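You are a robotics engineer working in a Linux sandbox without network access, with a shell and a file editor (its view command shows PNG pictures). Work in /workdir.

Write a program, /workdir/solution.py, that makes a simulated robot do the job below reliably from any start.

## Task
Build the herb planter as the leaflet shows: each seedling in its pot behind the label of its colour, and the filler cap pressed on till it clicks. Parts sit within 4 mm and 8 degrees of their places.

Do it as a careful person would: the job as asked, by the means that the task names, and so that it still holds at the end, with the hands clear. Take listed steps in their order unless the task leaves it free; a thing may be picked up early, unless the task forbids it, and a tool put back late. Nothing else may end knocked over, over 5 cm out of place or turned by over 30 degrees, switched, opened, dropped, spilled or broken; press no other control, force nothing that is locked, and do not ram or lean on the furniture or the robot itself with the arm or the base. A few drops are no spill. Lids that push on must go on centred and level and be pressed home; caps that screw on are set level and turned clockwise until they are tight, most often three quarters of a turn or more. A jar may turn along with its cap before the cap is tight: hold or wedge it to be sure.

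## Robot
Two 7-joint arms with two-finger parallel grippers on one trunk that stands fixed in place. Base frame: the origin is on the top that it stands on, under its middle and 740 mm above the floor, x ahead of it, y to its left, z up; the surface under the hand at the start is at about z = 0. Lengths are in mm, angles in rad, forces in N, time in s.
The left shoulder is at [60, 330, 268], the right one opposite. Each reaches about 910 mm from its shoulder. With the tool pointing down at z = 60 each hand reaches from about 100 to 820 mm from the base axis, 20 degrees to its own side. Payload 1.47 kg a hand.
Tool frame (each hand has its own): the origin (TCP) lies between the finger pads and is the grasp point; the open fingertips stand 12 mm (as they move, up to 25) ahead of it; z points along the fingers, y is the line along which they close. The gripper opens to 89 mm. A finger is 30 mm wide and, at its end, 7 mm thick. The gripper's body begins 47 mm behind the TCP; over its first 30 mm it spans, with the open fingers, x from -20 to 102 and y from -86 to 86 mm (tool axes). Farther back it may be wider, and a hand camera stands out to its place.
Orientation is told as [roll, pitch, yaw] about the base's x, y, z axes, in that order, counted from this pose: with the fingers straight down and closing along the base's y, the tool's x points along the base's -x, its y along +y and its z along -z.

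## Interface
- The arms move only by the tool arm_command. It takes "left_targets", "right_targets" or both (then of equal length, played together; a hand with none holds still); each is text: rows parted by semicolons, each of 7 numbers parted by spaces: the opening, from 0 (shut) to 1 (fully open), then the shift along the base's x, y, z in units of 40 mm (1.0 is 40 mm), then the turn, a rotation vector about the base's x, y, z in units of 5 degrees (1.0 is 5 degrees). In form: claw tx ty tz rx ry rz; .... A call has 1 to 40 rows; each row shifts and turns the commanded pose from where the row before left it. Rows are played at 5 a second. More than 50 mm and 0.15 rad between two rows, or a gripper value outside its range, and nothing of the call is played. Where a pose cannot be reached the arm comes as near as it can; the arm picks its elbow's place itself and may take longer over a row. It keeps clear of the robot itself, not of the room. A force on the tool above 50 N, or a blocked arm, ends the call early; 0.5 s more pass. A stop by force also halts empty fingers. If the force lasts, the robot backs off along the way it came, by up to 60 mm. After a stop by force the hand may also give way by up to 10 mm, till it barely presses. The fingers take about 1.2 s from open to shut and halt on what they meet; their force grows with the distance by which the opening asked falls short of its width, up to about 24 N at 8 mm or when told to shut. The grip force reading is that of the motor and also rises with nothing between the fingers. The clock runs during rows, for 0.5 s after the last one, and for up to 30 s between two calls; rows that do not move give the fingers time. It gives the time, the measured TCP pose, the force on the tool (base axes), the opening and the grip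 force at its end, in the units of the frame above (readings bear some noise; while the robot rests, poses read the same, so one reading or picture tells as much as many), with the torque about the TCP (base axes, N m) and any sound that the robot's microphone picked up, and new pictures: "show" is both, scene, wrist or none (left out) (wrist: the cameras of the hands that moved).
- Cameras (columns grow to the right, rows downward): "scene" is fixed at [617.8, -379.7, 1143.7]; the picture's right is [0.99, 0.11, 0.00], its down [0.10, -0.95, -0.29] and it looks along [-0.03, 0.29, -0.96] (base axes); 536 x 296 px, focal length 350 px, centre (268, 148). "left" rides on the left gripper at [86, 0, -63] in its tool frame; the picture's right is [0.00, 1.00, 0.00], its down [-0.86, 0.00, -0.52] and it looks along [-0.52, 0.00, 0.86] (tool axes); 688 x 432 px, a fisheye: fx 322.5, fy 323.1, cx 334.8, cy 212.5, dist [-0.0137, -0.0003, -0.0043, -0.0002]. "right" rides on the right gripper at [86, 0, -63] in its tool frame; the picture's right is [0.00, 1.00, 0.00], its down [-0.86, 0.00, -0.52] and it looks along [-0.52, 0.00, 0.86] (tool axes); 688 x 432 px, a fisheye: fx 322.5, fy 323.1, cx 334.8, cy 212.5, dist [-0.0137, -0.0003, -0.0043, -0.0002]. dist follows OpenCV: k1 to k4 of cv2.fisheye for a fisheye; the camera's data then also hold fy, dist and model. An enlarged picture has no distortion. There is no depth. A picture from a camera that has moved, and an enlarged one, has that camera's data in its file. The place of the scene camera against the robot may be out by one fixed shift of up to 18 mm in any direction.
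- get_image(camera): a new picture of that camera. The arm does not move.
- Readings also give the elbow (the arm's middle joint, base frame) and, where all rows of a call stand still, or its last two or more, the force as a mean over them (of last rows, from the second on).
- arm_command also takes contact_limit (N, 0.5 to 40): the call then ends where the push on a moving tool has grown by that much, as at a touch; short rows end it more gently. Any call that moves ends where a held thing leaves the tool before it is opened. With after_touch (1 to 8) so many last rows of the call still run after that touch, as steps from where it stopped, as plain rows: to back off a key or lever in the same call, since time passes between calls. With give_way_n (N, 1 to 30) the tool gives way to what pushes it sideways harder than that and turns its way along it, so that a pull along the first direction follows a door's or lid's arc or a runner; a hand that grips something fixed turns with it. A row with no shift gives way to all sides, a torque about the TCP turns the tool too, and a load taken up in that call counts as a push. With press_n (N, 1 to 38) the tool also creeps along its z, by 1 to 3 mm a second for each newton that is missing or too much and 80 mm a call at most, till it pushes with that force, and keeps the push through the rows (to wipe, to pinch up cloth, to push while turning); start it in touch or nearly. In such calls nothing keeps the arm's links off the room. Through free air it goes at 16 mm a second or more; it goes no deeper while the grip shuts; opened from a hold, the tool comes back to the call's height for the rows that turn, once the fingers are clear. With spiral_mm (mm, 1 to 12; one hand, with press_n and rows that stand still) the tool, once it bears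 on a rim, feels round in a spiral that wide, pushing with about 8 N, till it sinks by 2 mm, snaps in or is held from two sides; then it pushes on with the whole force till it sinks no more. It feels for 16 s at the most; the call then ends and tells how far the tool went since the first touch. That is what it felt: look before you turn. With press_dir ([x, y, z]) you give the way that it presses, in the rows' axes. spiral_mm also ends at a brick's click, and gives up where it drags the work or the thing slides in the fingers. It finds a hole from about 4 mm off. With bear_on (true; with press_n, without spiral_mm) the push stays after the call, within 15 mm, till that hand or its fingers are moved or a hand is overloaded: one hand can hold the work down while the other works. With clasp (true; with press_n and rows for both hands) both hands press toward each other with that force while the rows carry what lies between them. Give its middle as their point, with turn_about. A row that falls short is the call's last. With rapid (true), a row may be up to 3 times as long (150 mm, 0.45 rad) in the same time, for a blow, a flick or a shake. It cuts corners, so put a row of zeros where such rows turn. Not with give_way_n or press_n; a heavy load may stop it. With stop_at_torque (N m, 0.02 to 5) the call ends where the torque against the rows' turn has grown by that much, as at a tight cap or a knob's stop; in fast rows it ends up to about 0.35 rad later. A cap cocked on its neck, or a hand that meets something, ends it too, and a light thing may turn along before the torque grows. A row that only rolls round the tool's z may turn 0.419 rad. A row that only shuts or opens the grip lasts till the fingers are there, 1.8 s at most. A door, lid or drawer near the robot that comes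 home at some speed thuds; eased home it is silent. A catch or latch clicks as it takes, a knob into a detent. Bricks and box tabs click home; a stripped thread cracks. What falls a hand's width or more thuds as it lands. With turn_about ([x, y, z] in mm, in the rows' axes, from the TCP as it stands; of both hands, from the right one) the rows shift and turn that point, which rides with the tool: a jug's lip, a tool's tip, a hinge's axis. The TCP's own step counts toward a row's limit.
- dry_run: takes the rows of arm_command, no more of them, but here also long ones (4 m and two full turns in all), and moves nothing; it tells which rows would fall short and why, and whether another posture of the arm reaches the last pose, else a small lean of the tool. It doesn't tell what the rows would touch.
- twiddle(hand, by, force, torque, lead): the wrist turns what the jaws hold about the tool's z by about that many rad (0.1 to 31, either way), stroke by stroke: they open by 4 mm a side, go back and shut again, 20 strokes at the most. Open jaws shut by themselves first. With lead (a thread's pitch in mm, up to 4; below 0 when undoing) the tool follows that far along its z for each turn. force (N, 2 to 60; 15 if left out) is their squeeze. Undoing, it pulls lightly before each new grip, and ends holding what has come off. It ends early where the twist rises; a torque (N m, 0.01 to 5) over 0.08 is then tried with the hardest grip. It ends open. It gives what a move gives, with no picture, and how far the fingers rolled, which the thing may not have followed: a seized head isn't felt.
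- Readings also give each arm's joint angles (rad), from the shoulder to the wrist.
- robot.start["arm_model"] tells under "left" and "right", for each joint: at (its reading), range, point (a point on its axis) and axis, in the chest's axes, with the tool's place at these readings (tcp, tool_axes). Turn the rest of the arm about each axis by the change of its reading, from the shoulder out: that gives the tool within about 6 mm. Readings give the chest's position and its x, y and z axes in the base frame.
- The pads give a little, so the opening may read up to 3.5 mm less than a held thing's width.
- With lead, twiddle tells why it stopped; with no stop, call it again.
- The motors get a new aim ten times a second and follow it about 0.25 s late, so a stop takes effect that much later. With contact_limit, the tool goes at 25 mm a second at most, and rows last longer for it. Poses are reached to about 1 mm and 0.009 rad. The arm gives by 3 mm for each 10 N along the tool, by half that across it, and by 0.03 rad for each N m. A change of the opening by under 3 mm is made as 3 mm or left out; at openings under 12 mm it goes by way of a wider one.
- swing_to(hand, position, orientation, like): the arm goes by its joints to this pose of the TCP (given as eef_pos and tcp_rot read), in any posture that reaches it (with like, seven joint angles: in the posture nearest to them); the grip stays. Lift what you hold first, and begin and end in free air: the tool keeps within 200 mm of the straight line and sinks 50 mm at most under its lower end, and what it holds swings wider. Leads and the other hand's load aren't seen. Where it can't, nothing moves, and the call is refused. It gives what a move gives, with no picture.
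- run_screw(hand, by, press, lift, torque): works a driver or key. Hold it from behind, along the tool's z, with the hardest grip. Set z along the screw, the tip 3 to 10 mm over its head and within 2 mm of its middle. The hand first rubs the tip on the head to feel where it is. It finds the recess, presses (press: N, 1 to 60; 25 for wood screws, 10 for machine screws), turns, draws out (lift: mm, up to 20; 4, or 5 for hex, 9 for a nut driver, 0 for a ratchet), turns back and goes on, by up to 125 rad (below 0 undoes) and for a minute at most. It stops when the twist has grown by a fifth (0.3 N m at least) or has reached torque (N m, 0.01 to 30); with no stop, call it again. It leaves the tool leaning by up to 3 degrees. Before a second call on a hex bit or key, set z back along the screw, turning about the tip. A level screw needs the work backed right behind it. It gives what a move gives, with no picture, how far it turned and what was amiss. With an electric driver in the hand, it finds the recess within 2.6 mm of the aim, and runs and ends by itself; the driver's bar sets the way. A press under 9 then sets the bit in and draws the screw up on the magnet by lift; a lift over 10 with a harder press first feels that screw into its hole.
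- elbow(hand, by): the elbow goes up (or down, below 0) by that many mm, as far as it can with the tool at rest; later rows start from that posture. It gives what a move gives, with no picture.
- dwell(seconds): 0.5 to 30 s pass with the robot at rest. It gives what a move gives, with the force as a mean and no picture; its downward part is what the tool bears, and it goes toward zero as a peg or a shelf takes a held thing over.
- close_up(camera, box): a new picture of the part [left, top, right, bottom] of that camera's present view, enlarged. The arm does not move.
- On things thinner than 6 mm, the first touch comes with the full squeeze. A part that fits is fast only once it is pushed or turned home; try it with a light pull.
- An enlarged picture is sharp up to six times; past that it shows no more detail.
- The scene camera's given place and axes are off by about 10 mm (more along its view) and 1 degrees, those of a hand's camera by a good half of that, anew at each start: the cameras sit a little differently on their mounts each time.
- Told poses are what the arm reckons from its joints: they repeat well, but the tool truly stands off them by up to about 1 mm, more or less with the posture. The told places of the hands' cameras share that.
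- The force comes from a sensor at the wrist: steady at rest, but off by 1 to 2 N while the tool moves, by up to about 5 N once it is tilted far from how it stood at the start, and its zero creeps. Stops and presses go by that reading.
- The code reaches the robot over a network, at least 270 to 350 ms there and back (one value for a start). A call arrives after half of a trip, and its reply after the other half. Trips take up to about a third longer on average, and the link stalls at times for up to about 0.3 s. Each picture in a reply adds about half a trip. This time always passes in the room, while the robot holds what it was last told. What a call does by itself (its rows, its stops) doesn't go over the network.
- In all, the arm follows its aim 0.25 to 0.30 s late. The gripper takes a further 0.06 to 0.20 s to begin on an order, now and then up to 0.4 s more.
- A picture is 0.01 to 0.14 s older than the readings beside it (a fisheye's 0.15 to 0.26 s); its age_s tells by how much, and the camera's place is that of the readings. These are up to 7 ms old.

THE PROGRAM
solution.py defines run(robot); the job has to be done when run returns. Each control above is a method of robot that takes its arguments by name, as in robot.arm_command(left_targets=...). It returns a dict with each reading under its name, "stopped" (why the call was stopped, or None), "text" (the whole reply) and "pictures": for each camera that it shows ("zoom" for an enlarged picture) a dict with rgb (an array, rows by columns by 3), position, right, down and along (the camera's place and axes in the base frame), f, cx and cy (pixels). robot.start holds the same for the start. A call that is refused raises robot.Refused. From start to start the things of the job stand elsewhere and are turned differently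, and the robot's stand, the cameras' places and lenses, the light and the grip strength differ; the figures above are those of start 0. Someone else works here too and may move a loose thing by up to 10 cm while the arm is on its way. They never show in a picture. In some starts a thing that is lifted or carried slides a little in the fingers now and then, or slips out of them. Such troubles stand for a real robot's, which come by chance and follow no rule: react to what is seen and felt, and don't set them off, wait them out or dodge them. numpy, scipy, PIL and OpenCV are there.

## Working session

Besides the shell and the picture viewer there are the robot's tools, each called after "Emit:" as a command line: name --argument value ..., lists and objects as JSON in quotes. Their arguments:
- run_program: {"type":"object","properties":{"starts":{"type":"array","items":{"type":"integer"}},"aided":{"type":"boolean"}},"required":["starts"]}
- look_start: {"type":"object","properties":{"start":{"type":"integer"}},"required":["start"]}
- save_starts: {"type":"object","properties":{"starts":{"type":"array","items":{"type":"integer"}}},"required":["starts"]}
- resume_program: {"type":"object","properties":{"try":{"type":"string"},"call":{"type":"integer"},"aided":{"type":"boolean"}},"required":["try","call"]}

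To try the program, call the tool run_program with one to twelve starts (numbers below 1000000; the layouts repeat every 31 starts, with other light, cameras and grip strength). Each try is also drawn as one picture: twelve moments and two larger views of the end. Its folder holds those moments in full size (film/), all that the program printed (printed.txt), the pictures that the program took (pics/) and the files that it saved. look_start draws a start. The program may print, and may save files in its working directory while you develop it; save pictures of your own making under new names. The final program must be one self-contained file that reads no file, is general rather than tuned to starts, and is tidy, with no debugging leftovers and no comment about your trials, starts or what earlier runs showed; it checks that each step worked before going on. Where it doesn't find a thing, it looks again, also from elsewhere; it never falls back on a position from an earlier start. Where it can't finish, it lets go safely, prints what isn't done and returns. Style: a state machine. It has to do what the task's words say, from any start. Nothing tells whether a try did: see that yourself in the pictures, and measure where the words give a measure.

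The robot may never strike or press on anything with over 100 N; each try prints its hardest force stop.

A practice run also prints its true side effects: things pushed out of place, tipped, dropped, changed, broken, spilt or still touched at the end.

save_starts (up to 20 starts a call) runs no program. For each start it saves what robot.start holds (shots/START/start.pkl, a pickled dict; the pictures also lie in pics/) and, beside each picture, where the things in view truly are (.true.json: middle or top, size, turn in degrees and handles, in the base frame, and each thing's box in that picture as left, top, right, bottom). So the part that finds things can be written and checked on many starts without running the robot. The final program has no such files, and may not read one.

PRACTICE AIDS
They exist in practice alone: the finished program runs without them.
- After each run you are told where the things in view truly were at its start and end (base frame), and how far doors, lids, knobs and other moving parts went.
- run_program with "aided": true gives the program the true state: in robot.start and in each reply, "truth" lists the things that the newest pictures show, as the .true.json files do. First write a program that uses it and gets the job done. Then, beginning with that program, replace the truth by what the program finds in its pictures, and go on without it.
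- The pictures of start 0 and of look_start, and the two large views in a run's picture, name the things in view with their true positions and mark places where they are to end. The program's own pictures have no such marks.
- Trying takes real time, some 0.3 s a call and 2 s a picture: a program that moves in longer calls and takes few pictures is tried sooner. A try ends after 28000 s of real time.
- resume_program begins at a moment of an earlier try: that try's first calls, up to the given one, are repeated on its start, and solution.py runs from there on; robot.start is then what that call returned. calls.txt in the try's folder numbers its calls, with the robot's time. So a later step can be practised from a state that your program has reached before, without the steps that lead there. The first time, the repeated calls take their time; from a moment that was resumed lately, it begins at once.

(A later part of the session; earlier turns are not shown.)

```bash
cd /workdir/dev && cat src/30_shapes.py src/35_parts.py; sed -n 225,245p src/70_job.py
```

```text
# ---------------------------------------------------------------------------------------------------- shapes

COLOURS = {  # ranges of hue (degrees), saturation and brightness (0 to 1)
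    'clay': ((2, 25), (0.36, 1), (0.12, 1)),
    'red': ((-18, 14), (0.25, 1), (0.15, 1)),
    'yellow': ((45, 75), (0.16, 1), (0.25, 1)),
    'green': ((78, 128), (0.25, 1), (0.10, 1)),
    'teal': ((170, 212), (0.14, 1), (0.08, 1)),
    'blue': ((198, 245), (0.20, 1), (0.12, 1)),
    'purple': ((265, 338), (0.14, 1), (0.08, 1)),
    'soil': ((-180, 180), (0, 1), (0, 0.40)),
    'white': ((-180, 180), (0, 0.085), (0.5, 1)),
    'pale': ((-180, 180), (0, 0.22), (0.3, 1)),
    'mat': ((100, 170), (0.10, 0.55), (0.15, 0.9)),
}
MATERIALS = ['air', 'glass', 'plain', *COLOURS]
OPAQUE = MATERIALS.index('plain')


class Shape:
    """A part's solid as a grid of coloured cells, and the edges that it shows. Its origin is the middle of its foot."""

    def __init__(self, length, width, height):
        self.size = np.array([length, width, height], float)
        self.cell, self.edge_step = (1.0, 3.0) if length > 100 else (0.5, 1.5)
        self.corner = self.size * (-0.5, -0.5, 0) - 2 * self.cell
        self.cells = np.zeros(np.ceil(self.size / self.cell).astype(int) + 4, np.uint8)
        index = np.indices(self.cells.shape, sparse=True)
        self.x, self.y, self.z = (start + (i + 0.5) * self.cell for start, i in zip(self.corner, index))
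        self.creases, self.flanks = [], []

    def line(self, start, end):
        """Points of a straight edge, each followed by the edge's direction."""
        way = np.subtract(end, start)
        count = int(norm(way) / self.edge_step) + 1
        return np.c_[start + (np.arange(count)[:, None] + 0.5) / count * way, np.tile(way / norm(way), (count, 1))]

    def ring(self, radius, z, x=0, y=0):
        angle = np.linspace(0, 2 * np.pi, int(max(20, 2 * np.pi * radius / self.edge_step)), endpoint=False)
        cos, sin = np.cos(angle), np.sin(angle)
        self.creases.append(np.c_[x + radius * cos, y + radius * sin, 0 * cos + z, -sin, cos, 0 * cos])
        return self

    def turned(self, material, profile, x=0, y=0, rounded=(), edged=True):
        """Adds a round piece from (radius, z) pairs; those listed in rounded show no crease. Air cuts away."""
        radii, heights = np.array(profile, float).T
        inside = np.hypot(self.x - x, self.y - y) < np.interp(self.z, heights, radii, left=0, right=0)
        self.cells[inside] = MATERIALS.index(material)
        for i, (radius, z) in enumerate(profile if edged else ()):
            if i not in rounded:
                self.ring(radius, z, x, y)
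            if i and material != 'air' and z - heights[i - 1] > 3:
                self.flanks.append((x, y, radii[i - 1], heights[i - 1], radius, z))
        return self

    def block(self, material, length, width, bottom, top, x=0, y=0, edges=('bottom', 'upright', 'top')):
        inside = (abs(self.x - x) < length / 2) & (abs(self.y - y) < width / 2) & (self.z > bottom) & (self.z < top)
        self.cells[inside] = MATERIALS.index(material)
        corners = [(x + i * length / 2, y + j * width / 2) for i, j in ((1, 1), (-1, 1), (-1, -1), (1, -1))]
        for a, b in zip(corners, corners[1:] + corners[:1]):
            ends = {'bottom': ((*a, bottom), (*b, bottom)), 'upright': ((*a, bottom), (*a, top)),
                    'top': ((*a, top), (*b, top))}
            self.creases += [self.line(*ends[name]) for name in edges]
        return self

    def edges(self, eye):
        """Points and directions of all creases, and of the round pieces' outlines as seen from the eye."""
        edges = list(self.creases)
        for x, y, r0, z0, r1, z1 in self.flanks:
            bearing = np.arctan2(eye[1] - y, eye[0] - x)
            cosine = (r0 + (r1 - r0) * (eye[2] - z0) / (z1 - z0)) / max(np.hypot(eye[0] - x, eye[1] - y), 1e-6)
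            for angle in bearing + np.arccos(cosine) * np.array([-1, 1]) if abs(cosine) < 1 else ():
                cos, sin = np.cos(angle), np.sin(angle)
                edges.append(self.line((x + r0 * cos, y + r0 * sin, z0), (x + r1 * cos, y + r1 * sin, z1)))
        return np.vstack(edges)

    @cached_property
    def core(self):
        return binary_erosion(self.cells > 0)

    def hides(self, points, eye):
        """Which of these points lie behind the shape itself."""
        rays = (eye - points) / norm(eye - points, axis=1, keepdims=True)
        steps = self.cell * np.r_[1.2:12:1.5, 13:90:3]
        index = ((points[:, None] + rays[:, None] * steps[:, None] - self.corner) / self.cell).astype(int)
        index = np.clip(index, 0, np.array(self.cells.shape) - 1)
        return self.core[index[..., 0], index[..., 1], index[..., 2]].any(axis=1)

    @cached_property
    def surface(self):
        """Points all over the shape in random order, each followed by its material's number."""
        solid = self.cells > 0
        index = np.random.default_rng(0).permutation(np.argwhere(solid & ~binary_erosion(solid)))
        return np.c_[self.corner + (index + 0.5) * self.cell, self.cells[tuple(index.T)]]

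    @cached_property
    def skin(self):
        """A few points of the surface for each of its colours."""
        found = {name: self.surface[self.surface[:, 3] == MATERIALS.index(name), :3][:300] for name in COLOURS}
        return {name: points for name, points in found.items() if len(points)}

    def bulk(self, count):
        return self.surface[:count, :3]


# ---------------------------------------------------------------------------------------------------- the parts

HERBS = {'green': -95, 'purple': -25, 'yellow': 45}  # the leaflet's order, with each herb's place along the deck
POT_ROW, LABEL_ROW = 14, -37
FILLER, GAUGE_HOLE = (104, -22), (104, 26)
LEDGE, DECK_TOP = 42.0, 6.0
LEANS = (0, 10, -10, 20, -20, 30, -30, 45, -45)
SIDE_LEANS = (45, -45, 60, -60, 90, -90, 115, -115, 135, -135)


def trough_shape():
    shape = Shape(272, 112, 48.6).block('teal', 272, 112, 0, 48.6)
    shape.block('air', 260, 100, LEDGE, 48.6, edges=('bottom', 'top'))
    shape.block('air', 250, 90, 4, LEDGE, edges=('top',))
    return shape.block('plain', 250, 90, 0, 4, edges=())


def deck_shape():
    shape = Shape(258, 98, 20).block('white', 258, 98, 0, DECK_TOP)
    for x in HERBS.values():
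        shape.turned('air', [(21, 0), (21, DECK_TOP)], x, POT_ROW)
        shape.block('plain', 19, 10, DECK_TOP, 20, x, LABEL_ROW, edges=('top',))
        shape.block('air', 13, 4, 0, 20, x, LABEL_ROW, edges=('top',))
    for place, outer, inner in ((FILLER, 11.7, 8.8), (GAUGE_HOLE, 8.6, 5.5)):
        shape.turned('plain', [(outer, DECK_TOP), (outer, 18.4)], *place)
        shape.turned('air', [(inner, 0), (inner, 17.4), (inner + 1, 18.4)], *place, rounded=(0, 2))
    return shape


def pot_shape():
    shape = Shape(49, 49, 40).turned('clay', [(18, 0), (20, 2), (20, 26), (24.5, 26), (24.5, 40)], rounded=(0, 2))
    return shape.turned('air', [(17, 4), (17, 38), (19, 40)], rounded=(0,))


def seedling_shape(colour):
    shape = Shape(32, 32, 68).turned('soil', [(13.5, 0), (16, 12), (16, 44.5), (14.5, 46)], rounded=(1, 3))
    return shape.turned(colour, [(3, 50), (10, 55), (11, 61), (7, 67)], edged=False)


def cloche_shape():
    shape = Shape(56, 56, 80).turned('glass', [(28, 0), (28, 52), (22, 61), (7, 66)], rounded=(2, 3))
    return shape.turned('teal', [(7, 66), (7, 78), (5, 80)], rounded=(2,))


def label_shape(colour):
    shape = Shape(38, 6, 42).block('plain', 12, 3, 0.7, 24.7, edges=('bottom', 'upright'))
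    return shape.block(colour, 37.8, 5.6, 24.7, 42)


def gauge_shape():
    shape = Shape(15, 15, 76).turned('plain', [(5, 0.5), (5, 40)], rounded=(1,))
    shape.turned('pale', [(7.5, 40), (7.5, 75)])
    return shape.turned('red', [(7.5, 42), (7.5, 54)])


def cap_shape():
    shape = Shape(26, 26, 19).turned('blue', [(6.8, 0), (8.3, 1.5), (8.3, 8)], rounded=(1, 2))
    return shape.turned('blue', [(13, 8), (13, 16.5), (10.5, 19)], rounded=(2,))


@dataclass
class Grip:
    """A way to hold a part: the tool's pose in the part's frame, the part's width there, and the openings to ask for."""
    pose: np.ndarray
    width: float
    wide: float
    shut: float
    cost: float


def grips(width, floor, waists=(), depth=12.0, place=np.eye(4), leans=LEANS, play=16.0, squeeze=None, cost=0.0):
    """Grips across this width, leaning about the line along which the fingers close.

    From above, the fingers come down to the part's height floor. A part that lies on its side they hold at one of
    the heights waists, reaching past its axis by depth. Without a squeeze they are told to shut.
    """
    tips = []
    for lean in leans:
        sin = np.sin(np.radians(lean))
        tips.append((lean, 10 * sin, floor + 14 * abs(sin), 0))
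    for waist, lean in product(waists, SIDE_LEANS):
        sin, cos = np.sin(np.radians(lean)), np.cos(np.radians(lean))
        tips.append((lean, np.sign(sin) * (depth - 14 * abs(cos)), waist - 11 * abs(sin) * np.sign(round(cos, 3)), 1))
    return [Grip(place @ tool_pose((x, 0, z), 0, lean) @ shift(z=-fingertip(width)), width, width + play,
                 width - squeeze if squeeze else 0.0, cost + extra) for lean, x, z, extra in tips]


@dataclass
class Rest:
    """A way in which a part may stand or lie, how far a guess at it may be off, and how unlikely it is."""
    pose: np.ndarray
    spread: tuple
    doubt: float


def rests(shape, tipped, yaws=(0,), sway=0.7, doubt=0.0):
    pose = shift(z=-carried(tipped, shape.bulk(3000))[:, 2].min()) @ tipped
    off = 3 + 0.025 * shape.size[0]
    turn = np.ptp(yaws) / len(yaws) / 2 + 0.01
    return [Rest(spin(z=yaw) @ pose, (off, off, 5, sway, sway, turn), doubt) for yaw in yaws]


@dataclass(eq=False)
class Kind:
    """A sort of part. mark is the colour by which it is found; turns are the yaws that leave it looking the same."""
    name: str
    shape: Shape
    mark: str
    turns: range
    grips: list
    rests: list
    count: int = 1
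    stands: bool = True  # whether it stays upright on a bare top

    @cached_property
    def slants(self):
        """All the ways in which it may lean on something."""
        rolls = range(0, 180, 30) if len(self.turns) == 2 else (0,)
        return [Rest(spin(z=yaw) @ spin(y=tilt) @ spin(z=roll), (4, 4, 4, 7, 7, 7), 0.06) for tilt in range(0, 181, 20)
                for yaw in np.linspace(0, 360, 1 + int(18 * np.sin(np.radians(tilt))), endpoint=False) for roll in rolls]

    def nearest_turn(self, pose, other):
        """Of the poses that look the same as this one, that which is turned least from the other."""
        return min((pose @ spin(z=turn) for turn in self.turns), key=lambda turned: norm(turn_between(turned, other)))


def catalogue():
    half, full, flip = range(0, 180, 15), range(0, 360, 15), range(0, 360, 180)

    def round_kind(name, shape, mark, holds, tipped, **others):
        poses = rests(shape, spin()) + rests(shape, spin(), sway=8, doubt=0.03)
        for tip in tipped:
            poses += rests(shape, spin(y=tip), full[::2] if tip < 180 else (0,), sway=2, doubt=0.05)
        return Kind(name, shape, mark, full, holds, poses, **others)

    trough, deck = trough_shape(), deck_shape()
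    wall, web = shift(y=-50.5), shift((HERBS['purple'] + HERBS['yellow']) / 2, POT_ROW)
    by_wall = [grip for yaw in flip for grip in grips(11, 8, place=wall @ spin(z=yaw), leans=(0,), play=25)]
    by_web = [grip for yaw in (90, 270) for floor, cost in ((-5, 0), (1.5, 3))
              for grip in grips(28, floor, place=web @ spin(z=yaw), leans=(0,), play=30, cost=cost)]
    by_knob_or_glass = grips(14, 66, play=20) + grips(56, 32, (36, 14), cost=1.0)
    kinds = [Kind('trough', trough, 'teal', flip, by_wall, rests(trough, spin(), half, sway=2.5)),
             Kind('deck', deck, 'white', range(1), by_web, []),
             round_kind('pot', pot_shape(), 'clay', grips(49, 28.5, (33,)), (80, 180), count=3),
             round_kind('cloche', cloche_shape(), 'teal', by_knob_or_glass, (90,), count=3),
             round_kind('gauge', gauge_shape(), 'red', grips(15, 54, (60,), 6, play=20), (90,), stands=False),
             round_kind('cap', cap_shape(), 'blue', grips(26, 9.3, (13,), 9), (54, 90, 180))]
    for colour in HERBS:
        seedling, label = seedling_shape(colour), label_shape(colour)
        kinds.append(round_kind(colour + ' seedling', seedling, colour, grips(32, 34, (32,), squeeze=3.0), (90,)))
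        poses = rests(label, spin(), half) + rests(label, spin(x=87), full, sway=2, doubt=0.05)
        kinds.append(Kind(colour + ' label', label, colour, flip, grips(38, 27, (33,), 2, place=spin(z=90)), poses,
                          stands=False))
    return {kind.name: kind for kind in kinds}


@dataclass
class Step:
    """One part of the leaflet: its seat in the frame of what carries it, and how deep that lies under its mouth."""
    kind: Kind
    carrier: Kind
    seat: np.ndarray
    depth: float
    part: 'Part' = None
    tries: int = 0
    inspected: bool = False
    failed: tuple = ()  # poses of the hand in which a grip came to nothing


def leaflet(kinds):
    deck = kinds['deck']
    steps = [Step(kinds['trough'], None, np.eye(4), 0), Step(deck, kinds['trough'], shift(z=LEDGE), 6.6)]
    steps += [Step(kinds['pot'], deck, shift(x, POT_ROW, -20), 26) for x in HERBS.values()]
    steps += [Step(kinds[colour + ' seedling'], deck, shift(x, POT_ROW, -16), 36) for colour, x in HERBS.items()]
    steps += [Step(kinds['cloche'], deck, shift(x, POT_ROW, DECK_TOP), 14) for x in HERBS.values()]
    steps += [Step(kinds[colour + ' label'], deck, shift(x, LABEL_ROW, DECK_TOP), 14) for colour, x in HERBS.items()]
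    steps += [Step(kinds['gauge'], deck, shift(*GAUGE_HOLE, -21.7), 40)]
    return steps + [Step(kinds['cap'], deck, shift(*FILLER, 10.4), 9)]

        visible = self.room.sight(without=deck)
        matches = {view: fit(shape, deck.pose, (7, 7, 7, 1, 1, 2), [view], visible) for view in self.views}
        seen = {view: match.pose for view, match in matches.items()
                if match.edges > 0.45 and Outline(view, shape, match.pose, visible).share > 0.45}
        note('calibration views', np.array([m.edges for m in matches.values()]), len(seen))
        match = calibrate(self.arm, shape, seen, visible) if sum(view in seen for view in close) >= 4 else Match(deck.pose)
        if match.edges < 0.45:
            self.attempts += 1
            if self.attempts > 2:
                raise Stuck('the camera cannot be calibrated on the deck')
            self.room.parts, self.views, self.mat, self.arm.mount_error = [], [], None, np.eye(4)
            return self.survey
        deck.pose = match.pose
        self.balance_white(deck)
        note('calibrated', pr(match.pose), round(match.edges, 2), 'mount', pr(self.arm.mount_error), self.arm.white_balance, 'mat', pr(self.mat))
        return self.map_parts

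    def map_parts(self):
        """Finds all parts, and notes the holders that the labels and the gauge stand in."""
        for kind in self.kinds.values():
            self.room.search(kind, self.views)
```

```bash
cd /workdir/dev && cat src/40_view.py src/60_plan.py
```

```text
# ---------------------------------------------------------------------------------------------------- pictures

EDGE_BLURS = (1.0, 2.5, 6.0)
STRAY = 0.005       # what it counts against a pose to lie one spread from the guess
CANNOT_TELL = 0.45  # the agreement of a colour that is hidden or too dark
SURE = 0.52         # the score that leaves no doubt of a match


class View:
    """One picture of a wrist camera."""

    def __init__(self, arm, picture, load=None):
        self.arm, self.rgb, self.opening, self.load = arm, picture['rgb'], arm.width, load
        self.focal, self.centre = np.array([picture['f'], picture['fy']]), np.array([picture['cx'], picture['cy']])
        self.lens = np.r_[picture['dist'][::-1], 1]
        axes = Rotation.from_matrix(np.array([picture['right'], picture['down'], picture['along']]).T).as_matrix()
        self.told = frame(picture['position'], axes)
        self.tool = self.told @ inv(CAMERA_MOUNT)

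    @property
    def camera(self):
        return self.told @ self.arm.mount_error

    def forget(self):
        """Drops what was worked out before the camera's mount and colour cast were known."""
        for name in ('clear', 'beyond_load', 'colours', 'edge_maps'):
            self.__dict__.pop(name, None)

    @property
    def eye(self):
        return self.camera[:3, 3]

    def project(self, points):
        camera = self.camera
        local = (points - camera[:3, 3]) @ camera[:3, :3]
        radius = np.hypot(local[..., 0], local[..., 1]) + 1e-9
        angle = np.minimum(np.arctan2(radius, local[..., 2]), 1.5)
        return local[..., :2] * (angle * np.polyval(self.lens, angle ** 2) / radius)[..., None] * self.focal + self.centre

    def point_at(self, pixel, height):
        """Where the ray through a pixel comes down to this height (or these heights)."""
        offset = (pixel - self.centre) / self.focal
        radius = angle = norm(offset) + 1e-9
        for _ in range(5):
            angle = radius / np.polyval(self.lens, angle ** 2)
        ray = self.camera[:3, :3] @ np.r_[np.sin(angle) * offset / radius, np.cos(angle)]
        return self.eye + np.multiply.outer(height - self.eye[2], ray) / min(ray[2], -0.05)

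    def scale_at(self, point):
        """Pixels for each millimetre."""
        return self.focal[0] / norm(point - self.eye)

    def read(self, image, pixels):
        index = np.clip(pixels + 0.5, 0, np.array(image.shape[1::-1]) - 1).astype(int)
        return image[index[..., 1], index[..., 0]]

    @cached_property
    def clear(self):
        """The pixels that show the room, not the lens's rim or the fingers."""
        mask = np.zeros(self.rgb.shape[:2], np.uint8)
        cv2.circle(mask, tuple(self.centre.astype(int).tolist()), int(self.focal[0] * 1.02), 1, -1)
        for piece in finger_pieces(self.opening):
            cv2.fillConvexPoly(mask, self.hull(carried(self.tool, piece)), 0)
        return cv2.erode(mask, np.ones((7, 7), np.uint8), borderValue=0)

    @cached_property
    def beyond_load(self):
        """The clear pixels that the held part doesn't cover."""
        mask = self.clear.copy()
        if self.load is not None:
            cv2.fillConvexPoly(mask, self.hull(carried(self.tool, self.load)), 0)
        return cv2.erode(mask, np.ones((3, 3), np.uint8))

    def hull(self, points):
        return cv2.convexHull(self.project(points).round().astype(np.int32))

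    @cached_property
    def colours(self):
        """For each colour, how well each pixel agrees with it (0 to 1)."""
        balanced = np.clip(cv2.GaussianBlur(self.rgb, (0, 0), 0.7) * self.arm.white_balance / 255, 0, 1)
        hue, saturation, value = cv2.split(cv2.cvtColor(balanced.astype(np.float32), cv2.COLOR_RGB2HSV))

        def within(values, low, high, softness):
            return np.clip(0.5 + np.minimum(values - low, high - values) / softness, 0, 1)

        maps = {}
        for name, (hues, saturations, values) in COLOURS.items():
            middle, half = np.mean(hues), np.ptp(hues) / 2
            agrees = within(abs((hue - middle + 180) % 360 - 180), -9, half + 9 * (half >= 180), 6)
            for channel, (low, high) in ((saturation, saturations), (value, values)):
                agrees = agrees * within(channel, low - (low == 0), high + (high == 1), 0.08)
            maps[name] = (agrees * self.clear).astype(np.float32)
        maps['yellow'][self.rgb[..., 0] > 249] *= CANNOT_TELL  # glaring wood looks yellow too
        maps['teal'] = np.maximum(maps['teal'], CANNOT_TELL * self.clear * (value < 0.14), dtype=np.float32)
        return maps

    @cached_property
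    def edge_maps(self):
        """Thin edges as vectors of twice their normal's angle, blurred by each of EDGE_BLURS."""
        image = cv2.GaussianBlur(self.rgb.astype(np.float32), (0, 0), 0.8)
        dx, dy = cv2.Sobel(image, -1, 1, 0), cv2.Sobel(image, -1, 0, 1)
        thin = cv2.Canny((4 * dx).astype(np.int16), (4 * dy).astype(np.int16), 40, 70, L2gradient=True) > 0
        xx, yy, xy = (dx * dx).sum(2), (dy * dy).sum(2), (dx * dy).sum(2)
        vectors = np.dstack([xx - yy, 2 * xy]) * (thin * self.clear / (xx + yy + 1500))[..., None]
        maps = [cv2.GaussianBlur(vectors.astype(np.float32), (0, 0), blur) * blur * 2.5 for blur in EDGE_BLURS]
        return [m / np.maximum(1, norm(m, axis=2, keepdims=True)) for m in maps]


def blobs(mask):
    """Middle and area (of the convex hull, in pixels) of each patch in a mask."""
    mask = cv2.morphologyEx(mask, cv2.MORPH_CLOSE, np.ones((3, 3), np.uint8))
    for contour in cv2.findContours(mask, cv2.RETR_EXTERNAL, cv2.CHAIN_APPROX_SIMPLE)[0]:
        moments = cv2.moments(cv2.convexHull(contour))
        if moments['m00'] > 12:
            yield np.array([moments['m10'], moments['m01']]) / moments['m00'], moments['m00']


class Outline:
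    """The edges and colours that a view should show of a shape that is near this pose."""

    def __init__(self, view, shape, pose, visible):
        self.view = view
        self.scale = view.scale_at(carried(pose, [shape.size * (0, 0, 0.5)])[0])
        eye = carried(inv(pose), [view.eye])[0]
        edges = shape.edges(eye)
        edges = edges[~shape.hides(edges[:, :3], eye)]
        seen = visible(view, carried(pose, edges[:, :3]))
        self.share = seen.mean() if len(seen) else 0.0
        self.points = edges[seen, :3]
        along = (view.project(carried(pose, self.points + 0.1 * edges[seen, 3:]))
                 - view.project(carried(pose, self.points))) * 10
        self.lengths = np.minimum(norm(along, axis=1) * shape.edge_step, 4) + 1e-9
        angle = np.arctan2(along[:, 0], -along[:, 1])
        self.normals, self.doubled = np.c_[np.cos(angle), np.sin(angle)], np.c_[np.cos(2 * angle), np.sin(2 * angle)]
        self.weight = self.lengths.sum()
        self.skin = {}
        for colour, points in shape.skin.items():
            points = points[~shape.hides(points, eye)]
            points = points[visible(view, carried(pose, points))]
            if len(points) > 8:
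                self.skin[colour] = points
        self.targets = self.trust = None

    def edge_score(self, poses, level=0):
        vectors = self.view.read(self.view.edge_maps[level], self.view.project(carried(poses, self.points)))
        return (vectors * self.doubled).sum(-1) @ self.lengths / self.weight

    def colour_score(self, poses):
        scores = [self.view.read(self.view.colours[colour], self.view.project(carried(poses, points))).mean(-1)
                  for colour, points in self.skin.items()]
        return np.prod(scores, axis=0) ** (1 / len(scores)) if scores else CANNOT_TELL

    def snap(self, pose, gate):
        """Finds for each edge point the picture's edge that lies across from it, within about gate pixels."""
        offsets = np.arange(-int(5 * gate + 4), int(5 * gate + 5)) / 2
        pixels = self.view.project(carried(pose, self.points))
        across = pixels[:, None] + self.normals[:, None] * offsets[:, None]
        image, sideways = self.view.rgb.astype(np.float32), self.normals[:, None, ::-1] * (-1, 1)
        profile = sum(cv2.remap(image, (across + k * sideways).astype(np.float32), None, cv2.INTER_CUBIC)
                      for k in (-1, 0, 1)) / 3
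        strength = 2 * norm(gaussian_filter1d(profile, 1.6, axis=1, order=1, mode='nearest'), axis=2)
        before, here, after = strength[:, :-2], strength[:, 1:-1], strength[:, 2:]
        peaks = (here > before) & (here >= after) & (here > 2)
        merit = peaks * np.sqrt(here) * np.exp(-0.5 * (offsets[1:-1] / gate) ** 2)
        best = np.arange(len(merit)), merit.argmax(axis=1)
        fine = (before - after)[best] / np.minimum((before + after - 2 * here)[best], -1e-9) / 4
        offset = offsets[1:-1][best[1]] + np.clip(fine, -0.5, 0.5)
        self.targets = pixels + self.normals * offset[:, None]
        trust = peaks[best] * np.minimum(here[best] / 15, 1) * self.lengths / 25 / (1 + (offset / gate) ** 2)
        self.trust = np.sqrt(trust) / max(0.4, 0.15 * self.scale)

    def misses(self, pose):
        """How far the edge points lie from the edges found for them, weighted by trust."""
        return ((self.view.project(carried(pose, self.points)) - self.targets) * self.normals).sum(1) * self.trust


@dataclass
class Match:
    """A pose of a part, and how well edges and colours agree with it (0 to 1)."""
    pose: np.ndarray
    edges: float = 0.0
    colours: float = 0.0
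    doubt: float = 0.0
    views: int = 0

    @property
    def score(self):
        return 0.7 * self.edges + 0.3 * self.colours - self.doubt

    @property
    def good(self):
        """Whether it may be taken for the part, if that is known to be near."""
        return (self.edges > 0.3 and self.colours > 0.35) or (self.edges > 0.48 and self.colours > 0.12)

    @property
    def telling(self):
        """Whether it may be taken for a part that could be anywhere."""
        return self.edges > 0.3 and self.colours > 0.35 and (self.score > SURE or self.views > 1)


def outlines_of(shape, pose, views, visible):
    outlines = [Outline(view, shape, pose, visible) for view in views]
    return [outline for outline in outlines if len(outline.points) > (15 if outline.share > 0.2 else 50)]


def agreement(outlines, poses, level=0):
    """Edge and colour scores over all outlines; little to be seen gives a low score."""
    total = sum(outline.weight for outline in outlines) + 10
    return (sum(outline.weight * outline.edge_score(poses, level) for outline in outlines) / total,
            sum(outline.weight * outline.colour_score(poses) for outline in outlines) / total)


def fit(shape, guess, spread, views, visible, axes=np.eye(3), trusted=True):
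    """The pose near the guess that agrees best with the views.

    spread tells how far the guess may be off: shifts along the axes and turns about them.
    """
    middle = carried(guess, [shape.size * (0, 0, 0.5)])[0]
    spread, chance = np.array(spread, float), np.random.default_rng(0)

    def poses_at(x):
        poses = np.tile(guess, (len(x), 1, 1))
        turns = Rotation.from_rotvec(x[:, 3:] * spread[3:] @ axes.T, degrees=True).as_matrix()
        poses[:, :3, :3] = turns @ guess[:3, :3]
        poses[:, :3, 3] = turns @ (guess[:3, 3] - middle) + middle + x[:, :3] * spread[:3] @ axes.T
        return poses

    def sample():
        x, scatter, outlines = np.zeros(6), np.eye(6), []
        lever = spread * np.r_[1, 1, 1, [np.radians(norm(shape.size) / 4)] * 3]
        for attempt in range(9):
            if attempt % 3 == 0:
                outlines = outlines_of(shape, poses_at(x[None])[0], views, visible)
            pixels = np.sqrt(np.diag(scatter) @ lever ** 2 / 3) * max([outline.scale for outline in outlines], default=0)
            if pixels < 0.8:
                break
            trials = np.vstack([x, chance.multivariate_normal(x, scatter, 150)])
            edges, colours = agreement(outlines, poses_at(trials), np.searchsorted((2.5, 7), pixels))
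            best = trials[np.argsort(STRAY * (trials ** 2).sum(1) - edges - 0.6 * colours)[:12]]
            x, scatter = best.mean(0), 0.8 * np.cov(best.T) + 0.2 * scatter
        return x

    def settle(x):
        outlines = []
        for attempt, gate in enumerate((2.5, 2.0, 1.5, 1.2, 1.0, 0.8, 0.8)):
            pose = poses_at(x[None])[0]
            if attempt % 3 == 0:
                outlines = outlines_of(shape, pose, views, visible)
            for outline in outlines:
                outline.snap(pose, gate)
            x = improve(lambda y: np.concatenate([y] + [o.misses(poses_at(y[None])[0]) for o in outlines]), x)
        pose = poses_at(x[None])[0]
        return Match(pose, *agreement(outlines, pose), STRAY * x @ x, len(outlines))

    starts = [np.zeros(6)] * trusted + [sample()]
    return max(map(settle, starts), key=lambda match: match.score)


def white_balance(pixels):
    """The gains that make these pixels grey, leaving out dark and glaring ones."""
    pixels = pixels[(pixels.min(axis=1) > 140) & (pixels.max(axis=1) < 246)].astype(float)
    return 1 / np.median(pixels / pixels.mean(axis=1, keepdims=True), axis=0) if len(pixels) > 30 else np.ones(3)


def improve(residuals, x):
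    """One Gauss-Newton step."""
    here = residuals(x)
    slopes = np.array([residuals(x + 1e-4 * unit) - here for unit in np.eye(len(x))]).T / 1e-4
    return x - np.linalg.lstsq(slopes, here, rcond=None)[0]


def calibrate(arm, shape, seen, visible):
    """Finds how the camera truly sits on its mount from views of one part, given with the pose that each showed."""
    outlines, poses = [Outline(view, shape, pose, visible) for view, pose in seen.items()], list(seen.values())
    for outline, pose in zip(outlines, poses):
        outline.snap(pose, 1.0)
    mount_error, x = arm.mount_error, np.zeros(12)

    def apply(y):
        arm.mount_error = mount_error @ shift(*y[:3]) @ spin(*y[3:6])
        return poses[-1] @ shift(*y[6:9]) @ spin(*y[9:])

    def residuals(y):
        pose = apply(y)
        return np.concatenate([y[:3] / 4, y[3:6] / 0.5] + [outline.misses(pose) for outline in outlines])

    for gate in (None, None, 1.5, 1.0, 0.8):
        for outline in outlines if gate else ():
            outline.snap(apply(x), gate)
        x = improve(residuals, x)
    pose = apply(x)
    return Match(pose, *agreement(outlines, pose))


# ---------------------------------------------------------------------------------------------------- planning

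CLEARANCE = 14.0        # between what moves and what it passes
FREE_LEVEL = 105.0      # an empty hand crosses the table above all loose parts
CARRY_LEVEL = 36.0      # a load passes above the board and its holders
LOOK_HEIGHT = 85.0
MOST_LEAN = 62.0
BERTHS = {(0, 0, -130): 165, (86, 0, -63): 120}  # how far these points of the hand keep from the idle arm's column


@dataclass
class Plan:
    """How a part is to be moved: the tool's pose in the part's frame, and the part's pose at the end."""
    grip: Grip
    hold: np.ndarray
    goal: np.ndarray
    cost: float


class Planner:
    """Chooses grips and ways among all things but the part that is handled."""

    def __init__(self, arm, room, part=None):
        self.arm, self.part, self.idle_arm = arm, part, room.idle_arm
        self.heights = room.heights(without=part)
        self.tight, self.loose = self.heights.grown(2), self.heights.grown(8)
        low = Heights(np.where(self.heights.grid < TALL, self.heights.grid, 0)).grown(int(CLEARANCE))
        self.wide = Heights(np.maximum(low.grid, self.tight.grid))

    def rise(self, tool, hand, ground):
        """How far the hand must be raised from this pose to stand clear."""
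        points = carried(tool, hand)
        return max(0.0, 1 - self.tight.gaps(points).min(), ground + 1 - points[:, 2].min())

    def stance(self, tool, hand, ground, allowance):
        """What speaks against this pose of the hand; infinite where it can't be taken."""
        lean = tilt_of(tool @ HAND_DOWN)
        cost = self.arm.strain(tool) + lean / 40 + max(0, lean - 47) / 4 if lean < MOST_LEAN else np.inf
        rise = self.rise(tool, hand, ground) if cost < np.inf else np.inf
        if rise > allowance:
            return np.inf
        crowding = (self.loose.gaps(carried(tool, hand)) + rise < 0).sum()
        sight = np.linspace(carried(tool, [(12, 0, 45)])[0], (tool @ CAMERA_MOUNT)[:3, 3], 30)[8:] + (0, 0, 20)
        blind = self.heights.gaps(sight).min() < 0
        nearness = max(0, *list(BERTHS.values()) - norm(carried(tool, list(BERTHS))[:, :2] - self.idle_arm, axis=1))
        return cost + rise / 5 + min(crowding / 30, 2) + 2 * blind + nearness / 4 + 12 * abs(tool[2, 1])

    def plans(self, goals, drop):
        """All ways to bring the part to one of these poses, the best first; it may be let go that far above it."""
        part, found = self.part, []
        turns = [spin(z=turn) for turn in part.kind.turns]
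        for grip in part.kind.grips:
            hand = hand_points(grip.width, grip.wide)
            ends = [(goal @ turn, Part(part.kind, goal).lowest) for goal in goals for turn in turns]
            ends = [(self.stance(end @ grip.pose, hand, min(ground, BOARD_TOP), drop), end) for end, ground in ends]
            ends = [(cost, end) for cost, end in ends if cost < np.inf]
            for turn in turns if ends else ():
                take = part.pose @ turn @ grip.pose
                cost = grip.cost + self.stance(take, hand, min(part.lowest, BOARD_TOP), 2.5)
                if cost < np.inf:
                    cost, end = min(((cost + more + norm(turn_between(take, end @ grip.pose)) / 200, end)
                                     for more, end in ends), key=lambda option: option[0])
                    found.append(Plan(grip, turn @ grip.pose, end @ inv(turn), cost))
        return sorted(found, key=lambda plan: plan.cost)

    def handiest(self, poses, goals):
        """Of these poses of the part, the few from which it can best be brought to one of the goals."""
        part, costs = self.part, []
        for pose in poses:
            self.part = Part(part.kind, pose)
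            costs.append(min([plan.cost for plan in self.plans(goals, 2)], default=np.inf))
        self.part = part
        return [poses[i] for i in np.argsort(costs)[:5] if costs[i] < np.inf]

    def first_feasible(self, plans, failed):
        """The first of these plans that the arm finds within its reach; the likes of failed grips are skipped."""
        refused = list(failed)
        for plan in plans:
            take, leave = self.part.pose @ plan.hold, plan.goal @ plan.hold
            if len(refused) < 25 and all(norm(turn_between(take, other)) + distance(take, other) > 25 for other in refused):
                load = carried(inv(plan.hold), self.part.kind.shape.bulk(1500))
                way = self.route(self.arm.pose, shift(z=LOOK_HEIGHT) @ take, plan.grip.wide) + [take]
                if self.arm.can_follow(way + self.route(take, leave, plan.grip.width, load)):
                    return plan
                note('refused', 'cost %.1f' % plan.cost, pr(take @ HAND_DOWN), pr(leave @ HAND_DOWN))
                refused.append(take)
        return None

    def route(self, start, goal, opening, load=None):
        """Poses from start to goal: straight up, across as low as is safe, and straight down."""
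        track = self.arm.track(start, goal)
        moving = hand_points(opening) if load is None else np.vstack([hand_points(opening), load])
        level = FREE_LEVEL if load is None else CARRY_LEVEL
        needed = []
        for pose in track:
            points = carried(pose, moving)
            needed.append(pose[2, 3] + max(0, CLEARANCE - self.wide.gaps(points).min(), level - points[:, 2].min()))
        apart = abs(np.subtract.outer(*[np.arange(len(track))] * 2))
        levels = (np.array(needed) - 18 * np.maximum(apart - 1, 0)).max(axis=1)
        way = [shift(z=z - pose[2, 3]) @ pose for z, pose in zip(levels, track)]
        return [way[0], *way, way[-1], goal]
```

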